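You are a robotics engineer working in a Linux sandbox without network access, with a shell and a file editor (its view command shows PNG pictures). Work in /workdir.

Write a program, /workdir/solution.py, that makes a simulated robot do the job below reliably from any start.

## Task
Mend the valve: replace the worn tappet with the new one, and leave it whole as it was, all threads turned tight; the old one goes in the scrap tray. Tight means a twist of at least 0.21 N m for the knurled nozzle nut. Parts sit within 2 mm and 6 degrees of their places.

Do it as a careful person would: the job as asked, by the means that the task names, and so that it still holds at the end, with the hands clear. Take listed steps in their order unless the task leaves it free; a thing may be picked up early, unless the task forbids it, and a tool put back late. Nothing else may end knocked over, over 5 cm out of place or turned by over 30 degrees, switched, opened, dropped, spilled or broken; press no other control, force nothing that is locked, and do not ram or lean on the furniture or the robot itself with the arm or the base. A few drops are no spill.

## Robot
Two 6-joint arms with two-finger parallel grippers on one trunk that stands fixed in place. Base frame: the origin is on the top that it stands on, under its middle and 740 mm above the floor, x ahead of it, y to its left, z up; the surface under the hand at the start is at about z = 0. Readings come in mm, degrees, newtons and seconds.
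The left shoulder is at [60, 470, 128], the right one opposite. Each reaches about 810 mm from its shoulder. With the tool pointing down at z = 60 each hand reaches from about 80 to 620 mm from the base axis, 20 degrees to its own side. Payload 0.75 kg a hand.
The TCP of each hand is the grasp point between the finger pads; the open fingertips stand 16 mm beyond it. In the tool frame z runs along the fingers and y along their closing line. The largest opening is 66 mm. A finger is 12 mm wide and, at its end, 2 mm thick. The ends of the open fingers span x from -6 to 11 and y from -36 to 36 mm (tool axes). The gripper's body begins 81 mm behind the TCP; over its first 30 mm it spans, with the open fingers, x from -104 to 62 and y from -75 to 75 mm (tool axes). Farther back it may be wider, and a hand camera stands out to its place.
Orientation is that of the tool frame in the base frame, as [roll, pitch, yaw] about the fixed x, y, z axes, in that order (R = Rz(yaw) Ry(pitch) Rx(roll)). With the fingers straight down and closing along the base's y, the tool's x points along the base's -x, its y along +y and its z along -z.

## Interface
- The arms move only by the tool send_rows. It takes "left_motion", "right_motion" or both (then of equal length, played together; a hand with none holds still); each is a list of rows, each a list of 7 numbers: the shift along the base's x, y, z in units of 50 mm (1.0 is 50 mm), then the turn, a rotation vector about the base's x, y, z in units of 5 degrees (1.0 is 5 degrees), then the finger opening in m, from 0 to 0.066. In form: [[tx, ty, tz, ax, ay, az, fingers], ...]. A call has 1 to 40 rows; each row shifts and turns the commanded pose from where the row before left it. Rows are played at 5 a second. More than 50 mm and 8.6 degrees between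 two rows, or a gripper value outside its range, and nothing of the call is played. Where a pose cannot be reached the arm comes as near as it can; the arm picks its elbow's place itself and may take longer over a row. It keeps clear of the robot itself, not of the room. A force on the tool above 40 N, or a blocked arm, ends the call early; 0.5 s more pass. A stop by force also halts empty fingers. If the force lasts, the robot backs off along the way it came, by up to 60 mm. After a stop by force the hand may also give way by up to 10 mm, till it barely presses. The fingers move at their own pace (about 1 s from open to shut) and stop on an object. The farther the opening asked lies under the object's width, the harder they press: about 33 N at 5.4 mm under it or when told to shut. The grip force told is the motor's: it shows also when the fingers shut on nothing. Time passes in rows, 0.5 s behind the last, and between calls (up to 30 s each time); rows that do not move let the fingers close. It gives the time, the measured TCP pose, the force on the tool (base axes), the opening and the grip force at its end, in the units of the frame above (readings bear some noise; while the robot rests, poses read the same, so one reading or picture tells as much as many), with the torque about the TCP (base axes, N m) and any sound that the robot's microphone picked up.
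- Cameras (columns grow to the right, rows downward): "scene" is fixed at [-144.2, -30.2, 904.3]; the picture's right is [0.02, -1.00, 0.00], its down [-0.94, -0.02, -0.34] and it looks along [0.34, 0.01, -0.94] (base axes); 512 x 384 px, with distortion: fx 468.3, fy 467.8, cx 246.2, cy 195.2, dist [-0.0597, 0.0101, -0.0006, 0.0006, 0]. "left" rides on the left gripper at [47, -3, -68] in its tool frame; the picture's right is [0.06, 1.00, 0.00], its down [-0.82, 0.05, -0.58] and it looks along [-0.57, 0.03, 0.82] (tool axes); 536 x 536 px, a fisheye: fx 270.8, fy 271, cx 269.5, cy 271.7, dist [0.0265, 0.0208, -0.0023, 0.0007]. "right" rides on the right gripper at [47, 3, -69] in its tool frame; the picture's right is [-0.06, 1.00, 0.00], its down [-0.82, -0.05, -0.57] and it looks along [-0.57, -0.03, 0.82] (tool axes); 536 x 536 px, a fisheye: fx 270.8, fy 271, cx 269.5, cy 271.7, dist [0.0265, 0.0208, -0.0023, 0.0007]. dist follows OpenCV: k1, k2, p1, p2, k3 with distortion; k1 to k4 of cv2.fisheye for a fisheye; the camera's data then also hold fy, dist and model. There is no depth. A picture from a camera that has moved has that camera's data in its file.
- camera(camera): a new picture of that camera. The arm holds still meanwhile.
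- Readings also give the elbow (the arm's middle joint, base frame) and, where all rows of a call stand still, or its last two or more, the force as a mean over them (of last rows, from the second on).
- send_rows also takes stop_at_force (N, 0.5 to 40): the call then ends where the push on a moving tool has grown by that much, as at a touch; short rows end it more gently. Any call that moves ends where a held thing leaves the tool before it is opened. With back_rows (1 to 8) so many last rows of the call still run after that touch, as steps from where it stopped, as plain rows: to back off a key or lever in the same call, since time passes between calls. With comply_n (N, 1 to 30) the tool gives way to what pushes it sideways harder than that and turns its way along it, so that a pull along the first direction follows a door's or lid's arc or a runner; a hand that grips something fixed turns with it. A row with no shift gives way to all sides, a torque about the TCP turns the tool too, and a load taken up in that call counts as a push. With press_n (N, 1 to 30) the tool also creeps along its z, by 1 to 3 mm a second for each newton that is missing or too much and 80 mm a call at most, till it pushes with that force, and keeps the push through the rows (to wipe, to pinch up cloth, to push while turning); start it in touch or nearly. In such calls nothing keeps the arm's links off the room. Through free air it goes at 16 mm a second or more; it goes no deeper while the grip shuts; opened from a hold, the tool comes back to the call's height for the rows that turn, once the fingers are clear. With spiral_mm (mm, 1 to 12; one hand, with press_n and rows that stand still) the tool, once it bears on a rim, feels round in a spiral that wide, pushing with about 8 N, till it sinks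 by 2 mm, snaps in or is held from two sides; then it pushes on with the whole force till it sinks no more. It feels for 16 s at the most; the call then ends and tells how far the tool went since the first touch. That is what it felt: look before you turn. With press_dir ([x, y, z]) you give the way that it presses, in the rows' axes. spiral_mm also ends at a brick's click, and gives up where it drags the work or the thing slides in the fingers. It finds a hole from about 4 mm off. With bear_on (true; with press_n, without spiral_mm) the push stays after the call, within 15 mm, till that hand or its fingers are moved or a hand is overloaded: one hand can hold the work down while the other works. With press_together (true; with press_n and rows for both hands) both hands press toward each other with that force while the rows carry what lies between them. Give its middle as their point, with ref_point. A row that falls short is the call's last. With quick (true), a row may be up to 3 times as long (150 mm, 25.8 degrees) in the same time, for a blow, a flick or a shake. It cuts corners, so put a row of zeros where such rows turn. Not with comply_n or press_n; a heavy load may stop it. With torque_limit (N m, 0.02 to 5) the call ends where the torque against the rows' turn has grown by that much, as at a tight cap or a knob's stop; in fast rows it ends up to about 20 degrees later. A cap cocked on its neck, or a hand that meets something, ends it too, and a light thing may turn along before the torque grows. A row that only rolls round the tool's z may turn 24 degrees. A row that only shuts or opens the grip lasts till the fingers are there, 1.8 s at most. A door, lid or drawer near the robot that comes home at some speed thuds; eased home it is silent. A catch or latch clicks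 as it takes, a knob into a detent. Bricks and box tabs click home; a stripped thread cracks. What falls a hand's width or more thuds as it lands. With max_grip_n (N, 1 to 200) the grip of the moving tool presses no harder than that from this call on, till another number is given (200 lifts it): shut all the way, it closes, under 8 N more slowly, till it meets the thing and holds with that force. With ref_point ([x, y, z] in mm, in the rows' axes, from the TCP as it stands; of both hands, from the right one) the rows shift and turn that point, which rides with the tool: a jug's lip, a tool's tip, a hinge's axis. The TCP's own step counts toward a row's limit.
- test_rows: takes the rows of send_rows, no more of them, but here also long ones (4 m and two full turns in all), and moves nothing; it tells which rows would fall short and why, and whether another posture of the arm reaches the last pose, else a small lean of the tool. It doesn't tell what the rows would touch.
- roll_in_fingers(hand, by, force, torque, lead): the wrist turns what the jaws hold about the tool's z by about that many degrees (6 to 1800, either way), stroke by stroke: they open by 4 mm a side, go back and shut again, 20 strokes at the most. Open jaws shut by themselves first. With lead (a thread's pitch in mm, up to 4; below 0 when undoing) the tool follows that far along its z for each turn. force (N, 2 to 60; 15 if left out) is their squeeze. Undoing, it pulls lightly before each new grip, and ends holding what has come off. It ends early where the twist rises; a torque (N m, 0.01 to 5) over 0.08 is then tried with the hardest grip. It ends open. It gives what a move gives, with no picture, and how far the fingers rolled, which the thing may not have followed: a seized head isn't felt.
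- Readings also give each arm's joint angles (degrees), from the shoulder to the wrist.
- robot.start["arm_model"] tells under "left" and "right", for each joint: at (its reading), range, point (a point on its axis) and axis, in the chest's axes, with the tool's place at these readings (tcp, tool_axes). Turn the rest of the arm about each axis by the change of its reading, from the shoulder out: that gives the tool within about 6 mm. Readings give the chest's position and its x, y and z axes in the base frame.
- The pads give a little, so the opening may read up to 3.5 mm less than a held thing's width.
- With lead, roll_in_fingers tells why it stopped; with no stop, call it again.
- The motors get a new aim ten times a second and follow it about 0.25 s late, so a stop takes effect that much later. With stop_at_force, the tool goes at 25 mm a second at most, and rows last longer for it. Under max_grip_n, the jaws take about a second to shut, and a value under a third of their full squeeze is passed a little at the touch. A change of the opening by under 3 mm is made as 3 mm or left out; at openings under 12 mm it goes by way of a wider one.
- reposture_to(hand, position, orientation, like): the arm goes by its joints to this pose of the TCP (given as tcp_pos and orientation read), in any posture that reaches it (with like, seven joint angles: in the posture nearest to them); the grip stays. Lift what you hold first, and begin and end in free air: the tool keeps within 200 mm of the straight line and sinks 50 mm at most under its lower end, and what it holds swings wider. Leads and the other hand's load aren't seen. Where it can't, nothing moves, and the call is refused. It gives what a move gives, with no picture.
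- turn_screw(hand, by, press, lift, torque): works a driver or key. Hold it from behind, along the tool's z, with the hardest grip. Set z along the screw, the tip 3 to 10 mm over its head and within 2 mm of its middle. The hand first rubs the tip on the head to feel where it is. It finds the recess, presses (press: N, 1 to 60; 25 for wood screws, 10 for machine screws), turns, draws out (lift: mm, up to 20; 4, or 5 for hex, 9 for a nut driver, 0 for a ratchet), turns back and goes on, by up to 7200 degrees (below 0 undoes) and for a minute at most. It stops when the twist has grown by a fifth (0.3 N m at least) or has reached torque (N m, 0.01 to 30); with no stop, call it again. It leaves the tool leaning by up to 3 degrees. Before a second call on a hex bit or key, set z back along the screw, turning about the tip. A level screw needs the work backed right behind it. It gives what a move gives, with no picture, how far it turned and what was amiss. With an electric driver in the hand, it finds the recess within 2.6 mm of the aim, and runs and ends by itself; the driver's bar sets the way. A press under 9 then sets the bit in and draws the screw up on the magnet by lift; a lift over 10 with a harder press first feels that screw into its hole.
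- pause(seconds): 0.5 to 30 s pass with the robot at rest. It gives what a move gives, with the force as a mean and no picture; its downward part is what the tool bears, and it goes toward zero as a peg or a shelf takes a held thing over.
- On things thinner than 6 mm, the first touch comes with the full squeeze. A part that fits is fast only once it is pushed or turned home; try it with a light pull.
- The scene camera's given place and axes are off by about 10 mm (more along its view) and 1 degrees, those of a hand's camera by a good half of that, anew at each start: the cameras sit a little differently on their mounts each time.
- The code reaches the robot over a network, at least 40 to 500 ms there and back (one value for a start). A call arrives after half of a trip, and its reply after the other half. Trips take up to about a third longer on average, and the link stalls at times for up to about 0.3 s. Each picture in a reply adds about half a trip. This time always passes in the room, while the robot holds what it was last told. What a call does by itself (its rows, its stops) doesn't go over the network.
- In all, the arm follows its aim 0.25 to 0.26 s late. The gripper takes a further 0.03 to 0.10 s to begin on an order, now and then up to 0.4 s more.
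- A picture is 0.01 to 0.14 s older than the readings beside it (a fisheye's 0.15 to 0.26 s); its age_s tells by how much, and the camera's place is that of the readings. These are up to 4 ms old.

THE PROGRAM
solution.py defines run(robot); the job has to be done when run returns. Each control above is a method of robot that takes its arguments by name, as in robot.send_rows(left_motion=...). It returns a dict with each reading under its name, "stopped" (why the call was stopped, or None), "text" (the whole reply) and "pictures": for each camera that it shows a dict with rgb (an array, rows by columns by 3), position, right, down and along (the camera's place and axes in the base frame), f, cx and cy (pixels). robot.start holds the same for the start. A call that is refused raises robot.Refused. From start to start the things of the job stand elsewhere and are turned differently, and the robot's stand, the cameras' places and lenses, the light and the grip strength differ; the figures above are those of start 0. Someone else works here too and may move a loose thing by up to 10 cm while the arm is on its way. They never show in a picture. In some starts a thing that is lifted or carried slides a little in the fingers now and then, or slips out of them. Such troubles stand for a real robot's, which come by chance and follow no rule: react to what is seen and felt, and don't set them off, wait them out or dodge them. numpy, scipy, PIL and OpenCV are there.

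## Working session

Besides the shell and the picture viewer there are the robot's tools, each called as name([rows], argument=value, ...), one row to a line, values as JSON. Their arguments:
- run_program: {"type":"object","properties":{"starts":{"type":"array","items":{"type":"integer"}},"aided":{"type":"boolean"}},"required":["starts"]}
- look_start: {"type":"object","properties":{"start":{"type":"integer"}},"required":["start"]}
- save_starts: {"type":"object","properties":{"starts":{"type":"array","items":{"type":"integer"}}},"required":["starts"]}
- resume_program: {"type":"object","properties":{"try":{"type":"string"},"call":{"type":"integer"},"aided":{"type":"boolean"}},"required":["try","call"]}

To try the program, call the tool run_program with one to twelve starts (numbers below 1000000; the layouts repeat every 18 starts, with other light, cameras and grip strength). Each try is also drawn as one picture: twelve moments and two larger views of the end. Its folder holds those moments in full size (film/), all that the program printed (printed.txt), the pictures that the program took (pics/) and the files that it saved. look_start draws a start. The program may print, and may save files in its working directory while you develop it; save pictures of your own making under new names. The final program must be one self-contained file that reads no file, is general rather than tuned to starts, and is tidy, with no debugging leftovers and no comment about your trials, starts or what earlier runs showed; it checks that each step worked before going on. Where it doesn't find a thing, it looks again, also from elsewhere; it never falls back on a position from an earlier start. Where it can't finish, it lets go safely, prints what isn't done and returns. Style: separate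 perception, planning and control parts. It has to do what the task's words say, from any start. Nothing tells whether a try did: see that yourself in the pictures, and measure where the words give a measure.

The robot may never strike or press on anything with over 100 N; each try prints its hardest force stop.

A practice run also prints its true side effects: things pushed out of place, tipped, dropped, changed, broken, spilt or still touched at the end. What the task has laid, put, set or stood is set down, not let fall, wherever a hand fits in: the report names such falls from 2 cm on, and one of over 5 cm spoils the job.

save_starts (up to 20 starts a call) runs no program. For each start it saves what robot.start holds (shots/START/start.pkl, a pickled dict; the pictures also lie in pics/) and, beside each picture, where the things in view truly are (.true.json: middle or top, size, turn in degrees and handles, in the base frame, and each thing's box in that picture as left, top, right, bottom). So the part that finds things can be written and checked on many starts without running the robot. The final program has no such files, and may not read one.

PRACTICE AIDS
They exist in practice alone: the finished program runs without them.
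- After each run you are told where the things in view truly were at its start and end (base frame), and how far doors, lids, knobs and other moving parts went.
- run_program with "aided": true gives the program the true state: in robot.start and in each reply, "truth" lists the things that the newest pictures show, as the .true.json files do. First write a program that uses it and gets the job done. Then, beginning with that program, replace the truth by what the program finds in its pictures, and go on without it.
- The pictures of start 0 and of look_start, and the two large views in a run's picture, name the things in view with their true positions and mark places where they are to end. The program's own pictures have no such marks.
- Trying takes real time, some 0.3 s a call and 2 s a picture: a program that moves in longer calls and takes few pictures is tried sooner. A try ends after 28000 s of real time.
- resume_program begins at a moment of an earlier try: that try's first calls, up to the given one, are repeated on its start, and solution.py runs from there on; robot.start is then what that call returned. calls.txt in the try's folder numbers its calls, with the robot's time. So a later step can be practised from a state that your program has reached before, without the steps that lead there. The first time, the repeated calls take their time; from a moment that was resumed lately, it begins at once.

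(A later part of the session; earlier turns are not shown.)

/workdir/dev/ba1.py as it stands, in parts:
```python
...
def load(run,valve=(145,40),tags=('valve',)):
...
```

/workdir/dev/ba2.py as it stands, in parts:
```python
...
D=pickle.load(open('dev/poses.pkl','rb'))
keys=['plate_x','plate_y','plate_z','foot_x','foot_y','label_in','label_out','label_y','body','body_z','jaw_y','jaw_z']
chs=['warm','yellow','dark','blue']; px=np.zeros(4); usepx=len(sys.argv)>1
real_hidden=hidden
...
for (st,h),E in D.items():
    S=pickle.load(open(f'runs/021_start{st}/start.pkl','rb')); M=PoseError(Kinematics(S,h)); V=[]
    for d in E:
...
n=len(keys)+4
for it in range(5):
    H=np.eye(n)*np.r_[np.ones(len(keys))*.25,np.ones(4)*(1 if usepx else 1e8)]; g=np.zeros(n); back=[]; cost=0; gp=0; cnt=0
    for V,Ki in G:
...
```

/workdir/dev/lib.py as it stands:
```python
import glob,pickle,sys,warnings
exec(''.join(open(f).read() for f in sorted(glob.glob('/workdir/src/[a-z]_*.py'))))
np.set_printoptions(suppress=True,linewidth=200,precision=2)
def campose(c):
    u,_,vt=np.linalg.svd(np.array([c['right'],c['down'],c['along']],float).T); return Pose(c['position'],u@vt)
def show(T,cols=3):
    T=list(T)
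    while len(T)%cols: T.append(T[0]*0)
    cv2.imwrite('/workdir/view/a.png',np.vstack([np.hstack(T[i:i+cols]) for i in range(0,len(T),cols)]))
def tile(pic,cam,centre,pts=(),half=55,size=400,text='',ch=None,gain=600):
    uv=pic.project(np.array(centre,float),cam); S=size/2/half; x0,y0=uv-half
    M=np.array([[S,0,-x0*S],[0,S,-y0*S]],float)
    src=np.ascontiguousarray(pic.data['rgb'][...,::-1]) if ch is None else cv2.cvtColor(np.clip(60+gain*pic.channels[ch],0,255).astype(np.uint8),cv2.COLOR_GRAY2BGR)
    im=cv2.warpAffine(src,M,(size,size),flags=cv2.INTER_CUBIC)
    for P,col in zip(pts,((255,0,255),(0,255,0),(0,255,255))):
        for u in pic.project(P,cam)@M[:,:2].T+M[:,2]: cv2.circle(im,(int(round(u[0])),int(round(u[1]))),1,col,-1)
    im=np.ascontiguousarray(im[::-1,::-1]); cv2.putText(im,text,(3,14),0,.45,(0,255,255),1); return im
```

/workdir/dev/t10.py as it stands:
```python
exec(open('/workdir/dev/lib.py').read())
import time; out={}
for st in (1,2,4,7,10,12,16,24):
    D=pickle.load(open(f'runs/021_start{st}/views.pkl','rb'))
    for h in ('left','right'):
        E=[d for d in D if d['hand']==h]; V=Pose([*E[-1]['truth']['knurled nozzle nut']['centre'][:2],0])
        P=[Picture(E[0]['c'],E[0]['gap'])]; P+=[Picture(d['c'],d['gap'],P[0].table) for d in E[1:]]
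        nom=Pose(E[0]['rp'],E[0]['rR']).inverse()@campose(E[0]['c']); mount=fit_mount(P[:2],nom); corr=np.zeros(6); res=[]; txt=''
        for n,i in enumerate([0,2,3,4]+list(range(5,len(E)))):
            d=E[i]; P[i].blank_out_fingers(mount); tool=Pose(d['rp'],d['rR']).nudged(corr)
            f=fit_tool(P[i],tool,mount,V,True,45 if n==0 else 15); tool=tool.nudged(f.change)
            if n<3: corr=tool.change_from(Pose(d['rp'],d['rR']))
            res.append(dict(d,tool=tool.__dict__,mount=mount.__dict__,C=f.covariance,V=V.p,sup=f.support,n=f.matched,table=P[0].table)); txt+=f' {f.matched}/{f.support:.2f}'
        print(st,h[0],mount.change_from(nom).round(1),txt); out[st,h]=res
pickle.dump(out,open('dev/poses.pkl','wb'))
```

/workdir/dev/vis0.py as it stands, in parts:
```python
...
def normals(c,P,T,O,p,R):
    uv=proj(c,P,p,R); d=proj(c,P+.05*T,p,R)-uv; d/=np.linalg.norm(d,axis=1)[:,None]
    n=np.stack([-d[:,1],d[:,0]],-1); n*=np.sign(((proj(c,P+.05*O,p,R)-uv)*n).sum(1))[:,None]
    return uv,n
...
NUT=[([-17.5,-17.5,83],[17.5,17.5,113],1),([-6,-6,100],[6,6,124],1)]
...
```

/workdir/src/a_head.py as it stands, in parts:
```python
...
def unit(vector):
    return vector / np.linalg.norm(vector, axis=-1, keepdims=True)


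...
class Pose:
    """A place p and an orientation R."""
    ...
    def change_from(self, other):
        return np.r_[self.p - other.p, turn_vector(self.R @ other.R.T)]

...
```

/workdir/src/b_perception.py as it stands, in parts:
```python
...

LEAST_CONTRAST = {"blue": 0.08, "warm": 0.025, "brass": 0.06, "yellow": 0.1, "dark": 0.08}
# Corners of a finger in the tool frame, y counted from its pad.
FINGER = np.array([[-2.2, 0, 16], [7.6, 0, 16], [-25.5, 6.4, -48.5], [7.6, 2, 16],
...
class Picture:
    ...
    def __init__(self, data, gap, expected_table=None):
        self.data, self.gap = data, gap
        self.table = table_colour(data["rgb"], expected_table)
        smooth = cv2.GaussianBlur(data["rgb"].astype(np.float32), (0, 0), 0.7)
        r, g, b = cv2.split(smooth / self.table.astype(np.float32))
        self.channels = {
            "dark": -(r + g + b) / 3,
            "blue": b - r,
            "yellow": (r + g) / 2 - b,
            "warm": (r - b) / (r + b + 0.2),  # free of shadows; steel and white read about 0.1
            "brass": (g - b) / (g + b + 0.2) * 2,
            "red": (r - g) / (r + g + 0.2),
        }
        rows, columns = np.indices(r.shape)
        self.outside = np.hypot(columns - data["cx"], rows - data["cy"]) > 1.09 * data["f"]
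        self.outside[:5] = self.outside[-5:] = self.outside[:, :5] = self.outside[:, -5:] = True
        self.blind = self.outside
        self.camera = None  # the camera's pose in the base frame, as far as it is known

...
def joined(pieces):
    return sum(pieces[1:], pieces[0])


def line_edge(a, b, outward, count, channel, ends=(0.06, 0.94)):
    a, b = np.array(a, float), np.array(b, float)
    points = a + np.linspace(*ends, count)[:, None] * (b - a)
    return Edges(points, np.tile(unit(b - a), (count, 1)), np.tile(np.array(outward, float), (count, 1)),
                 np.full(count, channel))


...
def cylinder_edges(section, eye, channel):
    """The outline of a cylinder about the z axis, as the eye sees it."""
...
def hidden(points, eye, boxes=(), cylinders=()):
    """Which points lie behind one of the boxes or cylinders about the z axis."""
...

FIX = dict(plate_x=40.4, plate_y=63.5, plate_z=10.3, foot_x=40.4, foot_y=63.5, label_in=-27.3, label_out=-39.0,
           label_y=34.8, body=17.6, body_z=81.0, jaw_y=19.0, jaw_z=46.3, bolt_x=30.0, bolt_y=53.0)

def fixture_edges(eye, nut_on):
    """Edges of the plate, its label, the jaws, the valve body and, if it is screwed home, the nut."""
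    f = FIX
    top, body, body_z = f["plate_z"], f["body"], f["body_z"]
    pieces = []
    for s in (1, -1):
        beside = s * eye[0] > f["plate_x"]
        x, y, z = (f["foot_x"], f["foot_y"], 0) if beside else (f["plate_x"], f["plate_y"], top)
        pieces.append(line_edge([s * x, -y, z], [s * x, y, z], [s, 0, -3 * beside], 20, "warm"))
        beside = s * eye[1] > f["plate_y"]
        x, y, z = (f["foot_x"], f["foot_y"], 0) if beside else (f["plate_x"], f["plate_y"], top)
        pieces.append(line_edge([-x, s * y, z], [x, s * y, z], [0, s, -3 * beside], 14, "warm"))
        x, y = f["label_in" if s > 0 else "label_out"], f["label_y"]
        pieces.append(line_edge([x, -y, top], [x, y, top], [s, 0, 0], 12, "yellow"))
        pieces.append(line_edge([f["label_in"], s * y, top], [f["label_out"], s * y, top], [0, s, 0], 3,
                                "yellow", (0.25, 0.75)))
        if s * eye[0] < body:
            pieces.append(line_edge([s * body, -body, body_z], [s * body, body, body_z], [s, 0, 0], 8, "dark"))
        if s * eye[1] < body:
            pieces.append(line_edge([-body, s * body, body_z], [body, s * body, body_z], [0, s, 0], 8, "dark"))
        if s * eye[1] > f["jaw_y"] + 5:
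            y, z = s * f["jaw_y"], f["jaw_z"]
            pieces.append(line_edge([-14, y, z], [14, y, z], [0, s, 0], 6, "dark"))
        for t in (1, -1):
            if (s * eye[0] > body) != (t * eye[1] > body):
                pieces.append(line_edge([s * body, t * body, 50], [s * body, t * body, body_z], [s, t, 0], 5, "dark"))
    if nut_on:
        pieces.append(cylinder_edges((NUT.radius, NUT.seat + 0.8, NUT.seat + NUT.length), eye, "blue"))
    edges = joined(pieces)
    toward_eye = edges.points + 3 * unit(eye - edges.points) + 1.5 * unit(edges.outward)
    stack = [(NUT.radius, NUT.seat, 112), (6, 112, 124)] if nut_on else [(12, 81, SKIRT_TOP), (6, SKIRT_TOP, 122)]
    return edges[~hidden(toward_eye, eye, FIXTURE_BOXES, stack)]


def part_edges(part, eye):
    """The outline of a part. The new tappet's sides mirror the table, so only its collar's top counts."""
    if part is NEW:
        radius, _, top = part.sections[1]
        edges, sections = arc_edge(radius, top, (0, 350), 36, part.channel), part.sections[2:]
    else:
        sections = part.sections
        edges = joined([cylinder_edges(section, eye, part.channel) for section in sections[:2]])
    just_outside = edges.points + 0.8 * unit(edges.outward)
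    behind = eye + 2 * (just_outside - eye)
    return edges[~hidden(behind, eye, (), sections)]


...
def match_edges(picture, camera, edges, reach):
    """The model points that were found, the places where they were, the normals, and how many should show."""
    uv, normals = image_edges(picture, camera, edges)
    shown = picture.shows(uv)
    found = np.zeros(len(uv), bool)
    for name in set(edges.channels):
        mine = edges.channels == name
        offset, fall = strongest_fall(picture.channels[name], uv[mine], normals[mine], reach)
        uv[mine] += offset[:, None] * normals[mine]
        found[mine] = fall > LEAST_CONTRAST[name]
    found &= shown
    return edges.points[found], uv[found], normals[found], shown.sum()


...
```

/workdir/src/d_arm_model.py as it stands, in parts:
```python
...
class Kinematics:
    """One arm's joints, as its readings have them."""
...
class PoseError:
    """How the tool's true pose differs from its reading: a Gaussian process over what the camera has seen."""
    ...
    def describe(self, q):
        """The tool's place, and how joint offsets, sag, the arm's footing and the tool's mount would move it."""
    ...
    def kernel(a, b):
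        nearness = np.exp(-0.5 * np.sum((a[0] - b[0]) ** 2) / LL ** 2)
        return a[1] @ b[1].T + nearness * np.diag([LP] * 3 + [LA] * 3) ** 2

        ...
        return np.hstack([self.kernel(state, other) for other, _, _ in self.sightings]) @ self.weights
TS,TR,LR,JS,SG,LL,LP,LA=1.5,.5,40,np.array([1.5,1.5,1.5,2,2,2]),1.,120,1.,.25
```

```bash
cd /workdir; python3 - <<'E'
p='/workdir/src/b_perception.py'; s=open(p).read()
a=s.index('FIX = dict('); b=s.index('def part_edges')
s=s[:a]+'''def fixture_edges(eye, nut_on):
    """Edges of the plate, its label, the jaws, the valve body and, if it is screwed home, the nut."""
    plate_x, plate_y, foot_y, top = 42.5, 65.8, 64.5, 10.2
    label_x, label_y = {1: -28.0, -1: -38.7}, 34.2
    body, body_z, jaw_y, jaw_z = 17.8, 80.4, 19.5, 48.5
    pieces = []
    for s in (1, -1):
        beside = s * eye[0] > plate_x
        x, y, z = (plate_x, foot_y, 0) if beside else (plate_x, plate_y, top)
        pieces.append(line_edge([s * x, -y, z], [s * x, y, z], [s, 0, -3 * beside], 20, "plate"))
        beside = s * eye[1] > plate_y
        x, y, z = (plate_x, foot_y, 0) if beside else (plate_x, plate_y, top)
        pieces.append(line_edge([-x, s * y, z], [x, s * y, z], [0, s, -3 * beside], 14, "plate"))
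        pieces.append(line_edge([label_x[s], -label_y, top], [label_x[s], label_y, top], [s, 0, 0], 12, "yellow"))
        pieces.append(line_edge([label_x[1], s * label_y, top], [label_x[-1], s * label_y, top], [0, s, 0], 3,
                                "yellow", (0.25, 0.75)))
        if s * eye[0] < body:
            pieces.append(line_edge([s * body, -body, body_z], [s * body, body, body_z], [s, 0, 0], 8, "dark"))
        if s * eye[1] < body:
            pieces.append(line_edge([-body, s * body, body_z], [body, s * body, body_z], [0, s, 0], 8, "dark"))
        if s * eye[1] > jaw_y + 5:
            pieces.append(line_edge([-14, s * jaw_y, jaw_z], [14, s * jaw_y, jaw_z], [0, s, 0], 6, "dark"))
        for t in (1, -1):
            if (s * eye[0] > body) != (t * eye[1] > body):
                pieces.append(line_edge([s * body, t * body, 50], [s * body, t * body, body_z], [s, t, 0], 5, "dark"))
    if nut_on:
        pieces.append(cylinder_edges((NUT.radius, NUT.seat + 0.8, NUT.seat + NUT.length), eye, "blue"))
    edges = joined(pieces)
    toward_eye = edges.points + 3 * unit(eye - edges.points) + 1.5 * unit(edges.outward)
    stack = [(NUT.radius, NUT.seat, 112), (6, 112, 124)] if nut_on else [(12, 81, SKIRT_TOP), (6, SKIRT_TOP, 122)]
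    return edges[~hidden(toward_eye, eye, FIXTURE_BOXES, stack)]


'''+s[b:]
s=s.replace('''LEAST_CONTRAST = {"blue": 0.08, "warm": 0.025, "brass": 0.06, "yellow": 0.1, "dark": 0.08}
''','''LEAST_CONTRAST = {"blue": 0.08, "warm": 0.025, "plate": 0.025, "brass": 0.06, "yellow": 0.1, "dark": 0.08}
EDGE_BLEED = {"plate": -1.2, "yellow": 0.85, "blue": 0.15}  # pixels by which a colour's edge shows outside its place
''')
s=s.replace('''        rows, columns = np.indices(r.shape)
''','''        self.channels["plate"] = self.channels["warm"]
        rows, columns = np.indices(r.shape)
''')
s=s.replace("uv[mine] += offset[:, None] * normals[mine]","uv[mine] += (offset - EDGE_BLEED.get(name, 0))[:, None] * normals[mine]")
open(p,'w').write(s)
E
python3 dev/t10.py
cat > dev/t14.py <<'E'
exec(open('/workdir/dev/lib.py').read())
from scipy.optimize import minimize
D=pickle.load(open('dev/poses.pkl','rb')); G=[]
for (st,h),E in D.items():
    S=pickle.load(open(f'runs/021_start{st}/start.pkl','rb'))
    G.append((Kinematics(S,h),[d for d in E if d['n']>60 and d['sup']>.55]))
def setp(x):
    global TS,TR,LR,JS,SG,LL,LP,LA,CI
    x=np.exp(x); TS,TR,LR,SG,LL,LP,LA,CI=x[:8]; JS=x[8:]
def nll(x):
    setp(x); c=0
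    for k,E in G:
        M=PoseError(k); s=[M.describe(d['q']) for d in E]; K=np.block([[M.kernel(a,b) for b in s] for a in s])+block_diag(*[CI*d['C'] for d in E])
        e=np.concatenate([Pose(**d['tool']).change_from(Pose(d['rp'],d['rR'])) for d in E]); c+=e@np.linalg.solve(K,e)+np.linalg.slogdet(K)[1]
    return c+((x-x0)**2).sum()
x0=np.log([1.5,.5,40,1,120,1,.25,1,1.5,1.5,1.5,2,2,2]); print(nll(x0))
o=minimize(nll,x0,method='L-BFGS-B',options=dict(maxiter=15)); print(o.fun,np.exp(o.x)); setp(o.x)
R={}
for k,E in G:
    M=PoseError(k)
    for d in E:
        e=Pose(**d['tool']).change_from(Pose(d['rp'],d['rR'])); R.setdefault(d['tag'],[]).append(np.r_[e-M(d['q']),np.sqrt(np.diag(d['C']))]); M.add(d['q'],e,CI*d['C'])
for t,v in R.items(): v=np.array(v); print(t,len(v),np.sqrt((v**2).mean(0)),v.mean(0)[:3])
E
python3 dev/t14.py
```

```text
1 l [-4.3 -2.9 -5.3 -0.2  0.3  0.2]  149/0.87 154/0.86 158/0.91 157/0.89 127/0.80 125/0.93 133/0.89 88/0.98 70/0.99 48/0.96
1 r [ 0.6 -0.2 -8.4  0.2  0.3  0.2]  149/0.89 151/0.84 153/0.87 154/0.89 134/0.83 134/0.94 133/0.84
2 l [-2.   3.5 -3.6 -1.2 -0.1 -0.3]  158/0.88 158/0.88 162/0.93 158/0.90 122/0.77 146/0.95 143/0.85
2 r [ 4.4 -5.3  1.7  0.3  0.6  0.3]  150/0.88 160/0.90 156/0.92 154/0.92 129/0.80 133/0.86 155/0.87 134/0.90 117/0.84 106/0.77
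4 l [-4.1  6.3  2.7 -0.2 -0.2 -0.2]  169/0.89 141/0.77 141/0.81 168/0.95 120/0.75 138/0.91 148/0.83 133/0.89 120/0.88 86/0.70
4 r [-9.7 -6.6  6.9 -0.  -0.1 -0.5]  163/0.90 147/0.81 154/0.84 156/0.90 131/0.81 141/0.90 163/0.91
7 l [-2.2  1.2  3.4  0.1  0.3 -0.1]  165/0.87 165/0.91 162/0.94 163/0.87 112/0.70 144/0.95 141/0.83 3/1.00 1/1.00 0/0.00
7 r [ 0.8 -1.4 -3.5 -0.2  0.4  0.1]  157/0.91 157/0.86 156/0.89 161/0.93 124/0.78 138/0.87 159/0.88
10 l [ 0.8  1.4 -4.7  0.2  0.8 -0.1]  163/0.91 163/0.91 163/0.94 154/0.88 121/0.76 146/0.96 153/0.91 123/0.96 95/0.98 75/0.96
10 r [10.4  4.9 -5.2 -0.3 -0.  -0.4]  153/0.88 160/0.90 160/0.92 147/0.85 127/0.79 136/0.86 151/0.88
12 l [ 6.  -2.9 -9.5  0.4  0.1 -0.5]  164/0.91 169/0.93 164/0.94 161/0.92 126/0.79 146/0.95 153/0.85 119/0.99 102/0.91 103/0.94
12 r [ 2.  -2.3 -3.8  0.1  0.   0.5]  156/0.90 167/0.93 166/0.95 159/0.91 128/0.80 143/0.91 161/0.89
16 l [-5.5 -5.3 -1.7  0.   0.2 -0. ]  164/0.87 145/0.79 162/0.93 162/0.87 117/0.74 142/0.92 149/0.88
16 r [-5.8  1.8  5.6  0.2  0.1  0.1]  162/0.90 149/0.82 156/0.90 156/0.84 123/0.77 131/0.83 152/0.84 91/0.98 75/1.00 68/0.93
24 l [ 1.6 -0.5  4.3 -0.3  0.2  0. ]  152/0.88 158/0.88 157/0.90 159/0.91 127/0.79 122/0.92 132/0.85
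24 r [ 2.9 -3.5 -8.   0.  -0.2  0.4]  147/0.89 156/0.86 155/0.83 168/0.95 135/0.81 130/0.92 130/0.83 32/0.89 21/1.00 19/1.00
911.6971046588695
464.26821249686844 [ 0.4   0.08  4.01  0.1  48.36  1.11  0.05  1.48  0.76  0.17  0.19  2.29  1.27  2.1 ]
survey 16 [4.94 5.05 1.83 1.52 2.2  2.11 1.16 1.26 1.   0.25 0.18 0.35] [-0.67 -0.87  0.16]
v220 16 [1.75 1.34 2.23 0.24 0.16 0.14 0.53 0.34 0.6  0.12 0.16 0.25] [0.71 0.2  1.6 ]
v165a 16 [1.14 1.   1.15 0.12 0.18 0.32 0.24 0.27 0.37 0.12 0.11 0.22] [-1.04  0.16  1.06]
v165b 16 [0.3  1.17 0.63 0.07 0.21 0.34 0.23 0.3  0.39 0.13 0.11 0.22] [-0.17 -0.05  0.09]
near 16 [1.85 1.81 3.13 0.18 0.12 0.37 2.39 1.27 1.47 0.37 0.27 0.63] [-1.02 -0.24  2.57]
far 16 [1.57 2.73 4.11 1.08 0.24 0.25 1.61 1.72 1.94 0.57 0.19 0.39] [ 0.33 -1.27  2.83]
tilt 16 [1.57 1.4  0.85 0.41 0.17 0.31 1.03 1.13 1.24 0.41 0.15 0.3 ] [ 0.96 -0.55 -0.21]
t170 6 [0.91 1.58 1.86 0.66 0.16 0.24 1.1  1.25 0.89 0.39 0.26 0.36] [-0.05  0.82  1.14]
t120 6 [0.58 1.03 2.31 1.03 0.24 0.16 1.09 1.21 1.01 0.51 0.34 0.36] [-0.31  0.68  1.85]
t85 5 [1.52 2.19 3.   1.85 0.48 0.76 1.05 1.12 0.92 0.4  0.24 0.46] [-0.55 -0.41  2.28]
```

```bash
cd /workdir; python3 - <<'E'
p='/workdir/src/d_arm_model.py'; s=open(p).read()
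s=s.replace("TS,TR,LR,JS,SG,LL,LP,LA=1.5,.5,40,np.array([1.5,1.5,1.5,2,2,2]),1.,120,1.,.25","TS,TR,LR,JS,SG,LL,LP,LA=.5,.1,20,np.array([.8,.2,.2,2.3,1.5,2.1]),.1,100,.3,.08")
open(p,'w').write(s)
s=open('/workdir/src/b_perception.py').read()
a=s.index('def fixture_edges'); b=s.index('def part_edges'); f=s[a:b]
f=f.replace("plate_x, plate_y, foot_y, top = 42.5, 65.8, 64.5, 10.2","plate_x,plate_y,top,foot_x,foot_y,li,lo,label_y,body,body_z,jaw_y,jaw_z,nr,nl,nh=[FIX[k] for k in keys]")
f=f.replace("label_x, label_y = {1: -28.0, -1: -38.7}, 34.2","label_x={1:li,-1:lo}").replace("    body, body_z, jaw_y, jaw_z = 17.8, 80.4, 19.5, 48.5\n","").replace("(plate_x, foot_y, 0)","(foot_x, foot_y, 0)").replace("(NUT.radius, NUT.seat + 0.8, NUT.seat + NUT.length)","(nr,nl,nh)")
t=open('/workdir/dev/ba2.py').read()
t=t.replace("keys=['plate_x','plate_y','plate_z','foot_x','foot_y','label_in','label_out','label_y','body','body_z','jaw_y','jaw_z']",
"FIX=dict(plate_x=42.5,plate_y=65.8,plate_z=10.2,foot_x=42.5,foot_y=64.5,label_in=-28,label_out=-38.7,label_y=34.2,body=17.8,body_z=80.4,jaw_y=19.5,jaw_z=48.5,nr=16.4,nl=84.8,nh=112.)\nkeys=list(FIX)\n"+f)
t=t.replace("chs=['warm',","chs=['plate',").replace("px=np.zeros(4)","px=np.array([-1.2,.85,0,.15])").replace("np.ones(len(keys))*.25","np.ones(len(keys)-1)*.25,1e8").replace("range(5)","range(7)")
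t+='''
R={}
for V,_ in G:
    e0=V[2]['tool'].change_from(V[2]['read'])
    for v in V: R.setdefault(v['tag'],[]).append(v['tool'].change_from(v['read']))
for t,v in R.items(): print(t,np.mean(v,0),np.std(v,0))
'''
open('/workdir/dev/ba3.py','w').write(t)
E
python3 dev/ba3.py px
```

```text
0 0.4615 72544 774 {'plate_x': 42.55, 'plate_y': 65.76, 'plate_z': 10.27, 'foot_x': 42.25, 'foot_y': 63.89, 'label_in': -27.98, 'label_out': -38.65, 'label_y': 34.18, 'body': 17.87, 'body_z': 80.22, 'jaw_y': 19.57, 'jaw_z': 48.39, 'nr': 16.52, 'nl': 84.26, 'nh': 112.0} [-1.16  0.86 -0.06 -0.07]
1 0.5881 1627 774 {'plate_x': 42.46, 'plate_y': 65.61, 'plate_z': 10.42, 'foot_x': 42.18, 'foot_y': 63.73, 'label_in': -27.92, 'label_out': -38.58, 'label_y': 34.11, 'body': 17.85, 'body_z': 80.28, 'jaw_y': 19.59, 'jaw_z': 48.51, 'nr': 16.49, 'nl': 84.3, 'nh': 112.0} [-1.12  0.86 -0.09 -0.07]Traceback (most recent call last):
  File "/workdir/dev/ba3.py", line 63, in <module>
    FIX[key]+=1e-3; e2=fixture_edges(c0.p,True); FIX[key]-=1e-3
                       ~~~~~~~~~~~~~^^^^^^^^^^^
  File "/workdir/dev/ba3.py", line 34, in fixture_edges
    return edges[~hidden(toward_eye, eye, FIXTURE_BOXES, stack)]
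           ~~~~~^^^^^^^^^^^^^^^^^^^^^^^^^^^^^^^^^^^^^^^^^^^^^^^^
  File "<string>", line 241, in __getitem__
  File "<string>", line 241, in <genexpr>
IndexError: boolean index did not match indexed array along axis 0; size of axis is 195 but size of corresponding boolean axis is 194
```

```bash
cd /workdir; sed -i 's/FIX\[key\]+=1e-3; e2=fixture_edges(c0.p,True); FIX\[key\]-=1e-3/FIX[key]+=1e-3\n                try: e2=fixture_edges(c0.p,True)\n                except IndexError: e2=ed\n                FIX[key]-=1e-3/' dev/ba3.py; python3 dev/ba3.py px | tail -12
```

```text
5 0.6329 662 774 {'plate_x': 42.46, 'plate_y': 65.57, 'plate_z': 10.39, 'foot_x': 42.24, 'foot_y': 64.1, 'label_in': -27.89, 'label_out': -38.59, 'label_y': 34.1, 'body': 17.83, 'body_z': 80.33, 'jaw_y': 19.6, 'jaw_z': 48.52, 'nr': 16.47, 'nl': 84.35, 'nh': 112.0} [-1.11  0.84 -0.09 -0.07]
6 0.6337 627 774 {'plate_x': 42.47, 'plate_y': 65.57, 'plate_z': 10.38, 'foot_x': 42.26, 'foot_y': 64.16, 'label_in': -27.89, 'label_out': -38.59, 'label_y': 34.11, 'body': 17.83, 'body_z': 80.34, 'jaw_y': 19.6, 'jaw_z': 48.52, 'nr': 16.48, 'nl': 84.34, 'nh': 112.0} [-1.11  0.84 -0.09 -0.07]
survey [-1.28 -0.95  1.58 -0.72  0.21  0.96] [4.93 4.51 1.04 1.31 2.13 1.95]
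v220 [-1.57 -0.71  2.22 -0.58  0.22  1.01] [4.69 4.51 1.22 1.29 2.15 1.99]
v165a [-1.52 -0.62  2.26 -0.58  0.26  1.27] [4.67 4.38 1.28 1.3  2.17 2.11]
v165b [-1.35 -0.72  2.23 -0.58  0.24  1.25] [4.66 4.51 1.24 1.31 2.19 2.1 ]
near [-1.87 -0.17  1.92 -0.34  0.28  1.74] [6.4  4.6  1.18 1.22 2.05 2.45]
far [-0.99 -1.19  1.21 -0.85  0.26  1.54] [4.96 3.93 1.09 1.38 2.03 2.26]
tilt [-0.98 -0.72  1.49 -0.71  0.16  1.71] [3.06 3.65 2.75 1.26 2.35 2.29]
t170 [-1.16 -0.18  2.03 -0.58  0.05  1.03] [5.48 4.87 1.6  1.12 2.72 2.91]
t120 [-1.15 -0.37  2.09 -0.62  0.02  1.3 ] [5.   4.66 1.72 1.06 2.56 3.25]
t85 [-0.38  0.72  2.21 -0.45  0.06  1.92] [4.69 3.84 1.96 1.01 2.63 3.67]
```

```bash
cd /workdir; cat runs/022_start6/log.txt; python3 - <<'E'
import pickle,glob,json
for st in range(18):
    t=json.load(open(glob.glob(f'shots/{st}/pics/*scene.true.json')[0]))['things']
    d={x['name']:x for x in t if 'centre' in x}; print(st,[(k[:8],v['centre'][:2],v['yaw']) for k,v in d.items() if k in('new tappet','leaflet','tappet block')], [k for k in d if k not in('new tappet','leaflet','tappet block','scrap tray','brass nozzle cap','knurled nozzle nut')])
E
cat runs/014_start0/log.txt | cut -c1-220 | head -20;  cat runs/018_start0/log.txt | cut -c1-220 | tail -32
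```

```text
108 30 [(-170, 55), (-150, 50), (-130, 60), (-110, 70), (-90, 70), (-70, 70), (-50, 60), (-30, 40), (-10, 85), (10, 95), (30, 80), (50, 55), (70, 65), (90, 70), (150, 45), (170, 35)]
45 90 [(-150, 75), (-130, 90), (-110, 100), (-90, 100), (-70, 95), (-50, 90), (-30, 70), (-10, 120), (10, 130), (30, 120), (50, 90), (70, 95), (90, 95), (110, 95), (130, 90), (150, 75)]
200 30 [(-170, 35), (-150, 35), (-130, 35), (-110, 35), (-90, 35), (-70, 40), (-50, 35), (-30, 35), (-10, 35), (10, 65), (30, 60), (50, 35), (70, 35), (90, 40), (150, 35), (170, 35)]
0 [('new tapp', [193.0, 190.0], 178.0), ('leaflet', [368.0, -22.0], -87.0), ('tappet b', [135.0, 240.0], -90.0)] ['seal kit carton']
1 [('new tapp', [78.0, 139.0], 78.0), ('leaflet', [302.0, 70.0], -90.0), ('tappet b', [85.0, 240.0], -90.0)] ['seal kit carton']
2 [('new tapp', [174.0, -71.0], 136.0), ('leaflet', [358.0, 95.0], -85.0), ('tappet b', [135.0, 240.0], -90.0)] []
3 [('new tapp', [191.0, 129.0], 151.0), ('leaflet', [366.0, -30.0], -90.0), ('tappet b', [135.0, 240.0], -90.0)] ['seal kit carton']
4 [('new tapp', [22.0, 172.0], 94.0), ('leaflet', [322.0, 5.0], -92.0), ('tappet b', [135.0, 240.0], -90.0)] ['seal kit carton']
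5 [('new tapp', [128.0, 157.0], 8.0), ('leaflet', [349.0, -9.0], -96.0), ('tappet b', [135.0, 240.0], -90.0)] ['seal kit carton']
6 [('new tapp', [37.0, -91.0], -66.0), ('leaflet', [290.0, 13.0], -89.0), ('tappet b', [85.0, 240.0], -90.0)] []
7 [('new tapp', [76.0, 243.0], -32.0), ('leaflet', [313.0, -16.0], -90.0), ('tappet b', [135.0, 240.0], -90.0)] ['seal kit carton']
8 [('new tapp', [161.0, 164.0], 111.0), ('leaflet', [332.0, 75.0], -97.0), ('tappet b', [135.0, 240.0], -90.0)] ['seal kit carton']
9 [('new tapp', [82.0, 127.0], 107.0), ('leaflet', [329.0, 97.0], -96.0), ('tappet b', [135.0, 240.0], -90.0)] ['seal kit carton']
10 [('new tapp', [198.0, 72.0], 40.0), ('leaflet', [347.0, 4.0], -85.0), ('tappet b', [135.0, 240.0], -90.0)] ['seal kit carton']
11 [('new tapp', [142.0, 155.0], -91.0), ('leaflet', [367.0, 48.0], -91.0), ('tappet b', [135.0, 240.0], -90.0)] ['seal kit carton']
12 [('new tapp', [209.0, 184.0], -16.0), ('leaflet', [349.0, 124.0], -86.0), ('tappet b', [135.0, 240.0], -90.0)] ['seal kit carton']
13 [('new tapp', [30.0, 261.0], -55.0), ('tappet b', [135.0, 240.0], -90.0), ('leaflet', [350.0, -38.0], -85.0)] ['seal kit carton']
14 [('new tapp', [170.0, 167.0], -105.0), ('leaflet', [348.0, 40.0], -86.0), ('tappet b', [135.0, 240.0], -90.0)] ['seal kit carton']
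15 [('new tapp', [196.0, 209.0], -74.0), ('leaflet', [372.0, 93.0], -91.0), ('tappet b', [135.0, 240.0], -90.0)] ['seal kit carton']
16 [('new tapp', [208.0, -26.0], -168.0), ('leaflet', [347.0, -32.0], -95.0), ('tappet b', [135.0, 240.0], -90.0)] ['seal kit carton']
17 [('new tapp', [163.0, -117.0], -141.0), ('leaflet', [350.0, 125.0], -92.0), ('tappet b', [135.0, 240.0], -90.0)] []
over t=136.6 p [ 60.3 136.2  45.9] tilt [0.2 1.3] az 0 lag [ 0.4 -1.6 -5.4] F [ 0.  -1.1  2.5] T [0.12 0.04 0.06] gap 32.0 33.8 
[([62.0, 137.0, 34.0], -122.0, 2)]
STOPPED stopped in row 9 (left hand): the force on the tool changed by as much as was asked; the commanded pose now lies on the row's line, as far along as the tool got
down t=139.5 p [ 61.1 138.8  26.9] tilt [0.4 2.5] az 0 lag [0. 0. 0.] F [ 0.2  0.8 -0.4] T [-0.14  0.08  0.03] gap 32.0 33.4 {'stopped': "stopped in row 9 (left hand): the force on the tool changed by as much as was aske
[([63.0, 139.0, 15.0], -122.0, 3)]
grip t=141.1 p [ 61.3 139.3  26.7] tilt [0.4 2.7] az 0 lag [-0.2 -0.5  0.2] F [-0.8 -0.6 -0.8] T [-0.13  0.02  0.  ] gap 49.6 0.1 
[('new tappe', [193.0, 190.0, 24.0], [15.0, 15.0, 48.0], 178.0, 0), ('brass noz', [145.0, 41.0, 109.0], [21.0, 21.0, 30.0], -91.0, 0), ('knurled n', [63.0, 140.0, 14.0], [33.0, 33.0, 28.0], -122.0, 0)]
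locate [-0.02  0.1  -0.35 -0.14  0.09 -0.34] 113 0.18 dp [0.42 5.5  1.58] [0.23 3.21 1.72] [('new tappe', [193.0, 190.0, 24.0], [15.0, 15.0, 48.0], 178.0, 0), ('brass noz', [145.0, 41.0, 109.0], [21.0, 21.0, 30.0], -91.0
locate [-0.07  0.26  0.17  0.01 -0.06  0.13] 107 0.2 dp [0.35 5.77 1.75] [0.23 3.15 1.85] [('new tappe', [193.0, 190.0, 24.0], [15.0, 15.0, 48.0], 178.0, 0), ('brass noz', [145.0, 41.0, 109.0], [21.0, 21.0, 30.0], -91.0,
locate [ 0.33 -0.53 -0.29 -0.03  0.23  0.17] 95 0.23 dp [0.68 5.23 1.46] [0.2  3.39 2.02] [('new tappe', [193.0, 190.0, 24.0], [15.0, 15.0, 48.0], 178.0, 0), ('brass noz', [145.0, 41.0, 109.0], [21.0, 21.0, 30.0], -91.0,
grip t=479.4 p [145.1  41.4 114.2] tilt [-0.  -0.1] az 80 lag [-0.2 -2.5  7. ] F [ 0.2 -1.6  3.3] T [ 0.31 -0.12 -0.06] gap 30.9 32.9 
turned t=484.3 p [145.2  39.8 113.6] tilt [-0.1 -0.7] az -84 lag [-0.3 -0.9  6.9] F [ 1.1 -4.5  0.6] T [0.12 0.23 0.01] gap 30.9 32.7 
[([145.0, 40.0, 102.0], -11.0, 0)]
grip t=486.4 p [144.8  41.6 113.9] tilt [-0.2 -0.2] az -84 lag [ 0.2 -1.8  6.5] F [-0.8 -0.5 -1.5] T [-0.15 -0.09 -0.02] gap 42.8 0.1 
grip t=493.8 p [145.5  41.5 113.1] tilt [-0.2  0.2] az 80 lag [-1.  -2.7  5.8] F [ 0.1  3.8 -0.5] T [-0.09 -0.08  0.01] gap 32.0 33.0 
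turned t=498.7 p [145.1  39.6 112.5] tilt [-0.3 -0.3] az -85 lag [-0.6 -0.8  5.7] F [ 0.8 -3.9 -0.1] T [ 0.23 -0.23  0.03] gap 32.0 33.2 
[([145.0, 40.0, 102.0], -176.0, 0)]
grip t=500.8 p [144.9  41.3 112.6] tilt [-0.4  0.2] az -85 lag [-0.2 -1.5  6.1] F [ 0.4 -0.6 -1.4] T [-0.12 -0.07  0.02] gap 42.8 0.0 
grip t=508.1 p [145.5  42.1 112.3] tilt [-0.4  0.8] az 80 lag [-0.5 -3.3  5.2] F [-0.2  4.2  0. ] T [-0.1  -0.09 -0.01] gap 30.9 32.8 
turned t=513.1 p [145.2  39.3 111.4] tilt [-0.4  0. ] az -84 lag [-0.2 -0.5  5.4] F [-0.3 -6.5  1.5] T [ 0.06 -0.31  0.04] gap 30.9 32.7 
[([145.0, 40.0, 101.0], 21.0, 0)]
grip t=515.2 p [144.7  41.9 114. ] tilt [-0.5  0.2] az -85 lag [-0.2  0.7  8.4] F [ 1.4 -8.5 -1.3] T [-0.13 -0.1  -0.01] gap 42.8 0.1 
grip t=522.9 p [145.6  41.9 113.5] tilt [-0.5  0.5] az 80 lag [-2.  -3.   4.1] F [-0.2  3.7 -0.6] T [-0.12 -0.12 -0.01] gap 32.0 32.9 
turned t=527.8 p [145.3  39.5 112.8] tilt [-0.8 -0.2] az -85 lag [-1.7 -0.6  4.1] F [-0.1 -2.7 -0.8] T [ 0.1  -0.32 -0.01] gap 32.0 33.0 
[([145.0, 40.0, 100.0], -144.0, 0)]
grip t=529.9 p [144.4  42.1 116.4] tilt [-0.9 -0.2] az -85 lag [-0.3  0.4  7.4] F [ 0.6 -9.1 -1.2] T [-0.12 -0.08 -0.02] gap 42.8 0.2 
grip t=537.5 p [145.7  42.8 111.9] tilt [-0.9  0.8] az 80 lag [-1.5 -3.7  5.4] F [-0.6  2.1 -0.2] T [ 0.01 -0.09 -0.03] gap 30.9 32.7 
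turned t=542.4 p [145.3  38.6 111.8] tilt [-0.8 -0.4] az -84 lag [-1.1  0.5  4.8] F [ 1.3 -7.3  1.4] T [ 0.05 -0.03  0.04] gap 30.9 32.9 
[([145.0, 40.0, 100.0], 52.0, 0)]
grip t=544.5 p [144.4  43.4 115.7] tilt [-1.  0.] az -85 lag [-0.4 -0.   6.6] F [ 1.3 -7.  -1.4] T [-0.13 -0.09 -0.03] gap 42.8 0.0 
grip t=552.0 p [145.3  42.5 111.7] tilt [0.3 0.8] az 80 lag [-0.6 -2.8 -2.2] F [-1.7  7.   1.6] T [-0.14 -0.17 -0.02] gap 32.0 32.3 
turned t=556.9 p [145.3  38.6 111.1] tilt [ 0.1 -0.2] az -85 lag [-0.6  1.1 -2.3] F [ 1.  -4.2  0.2] T [-0.12 -0.24  0.02] gap 32.0 33.0 
[([145.0, 40.0, 99.0], -113.0, 0)]
grip t=558.9 p [144.3  42.7 115.3] tilt [-0.   0.5] az -85 lag [0.  0.7 5.5] F [ 1.  -8.5 -0.9] T [-0.14 -0.13 -0.02] gap 42.8 0.1 
grip t=566.4 p [145.7  43.4 109.3] tilt [0.  1.3] az 80 lag [ 0.  -2.6 -1.7] F [-2.1  4.8  2.6] T [-0.12 -0.1  -0.03] gap 30.9 32.9 
turned t=571.3 p [145.1  37.7 108.8] tilt [0.4 0.1] az -84 lag [ 0.6  3.1 -1.9] F [ 0.3 -7.7  0.8] T [-0.32 -0.19  0.01] gap 30.9 32.9 
[([145.0, 40.0, 98.0], 82.0, 0)]
grip t=573.4 p [144.2  43.1 112. ] tilt [0.3 0.7] az -84 lag [0.2 0.2 5.6] F [ 1.3 -8.8 -0.8] T [-0.15 -0.13 -0.02] gap 42.8 0.1 
grip t=580.9 p [145.5  43.8 109.3] tilt [0.  1.3] az 80 lag [-1.6 -2.8 -3.1] F [-0.4  4.1  1.3] T [-0.14 -0.15  0.01] gap 32.0 32.7 
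STOPPED stopped in row 19 (left hand): the torque grew by the amount asked; the commanded pose is now the measured one
turned t=585.7 p [144.7  40.9 108.7] tilt [-0.1  0.9] az -63 lag [0. 0. 0.] F [ 0.2  4.4 -4.7] T [-0.16 -0.06 -0.31] gap 30.9 33.4 {'stopped': 'stopped in row 19 (left hand): the torque grew by the amount asked; the comm
[([145.0, 40.0, 98.0], -47.0, 0)]
```

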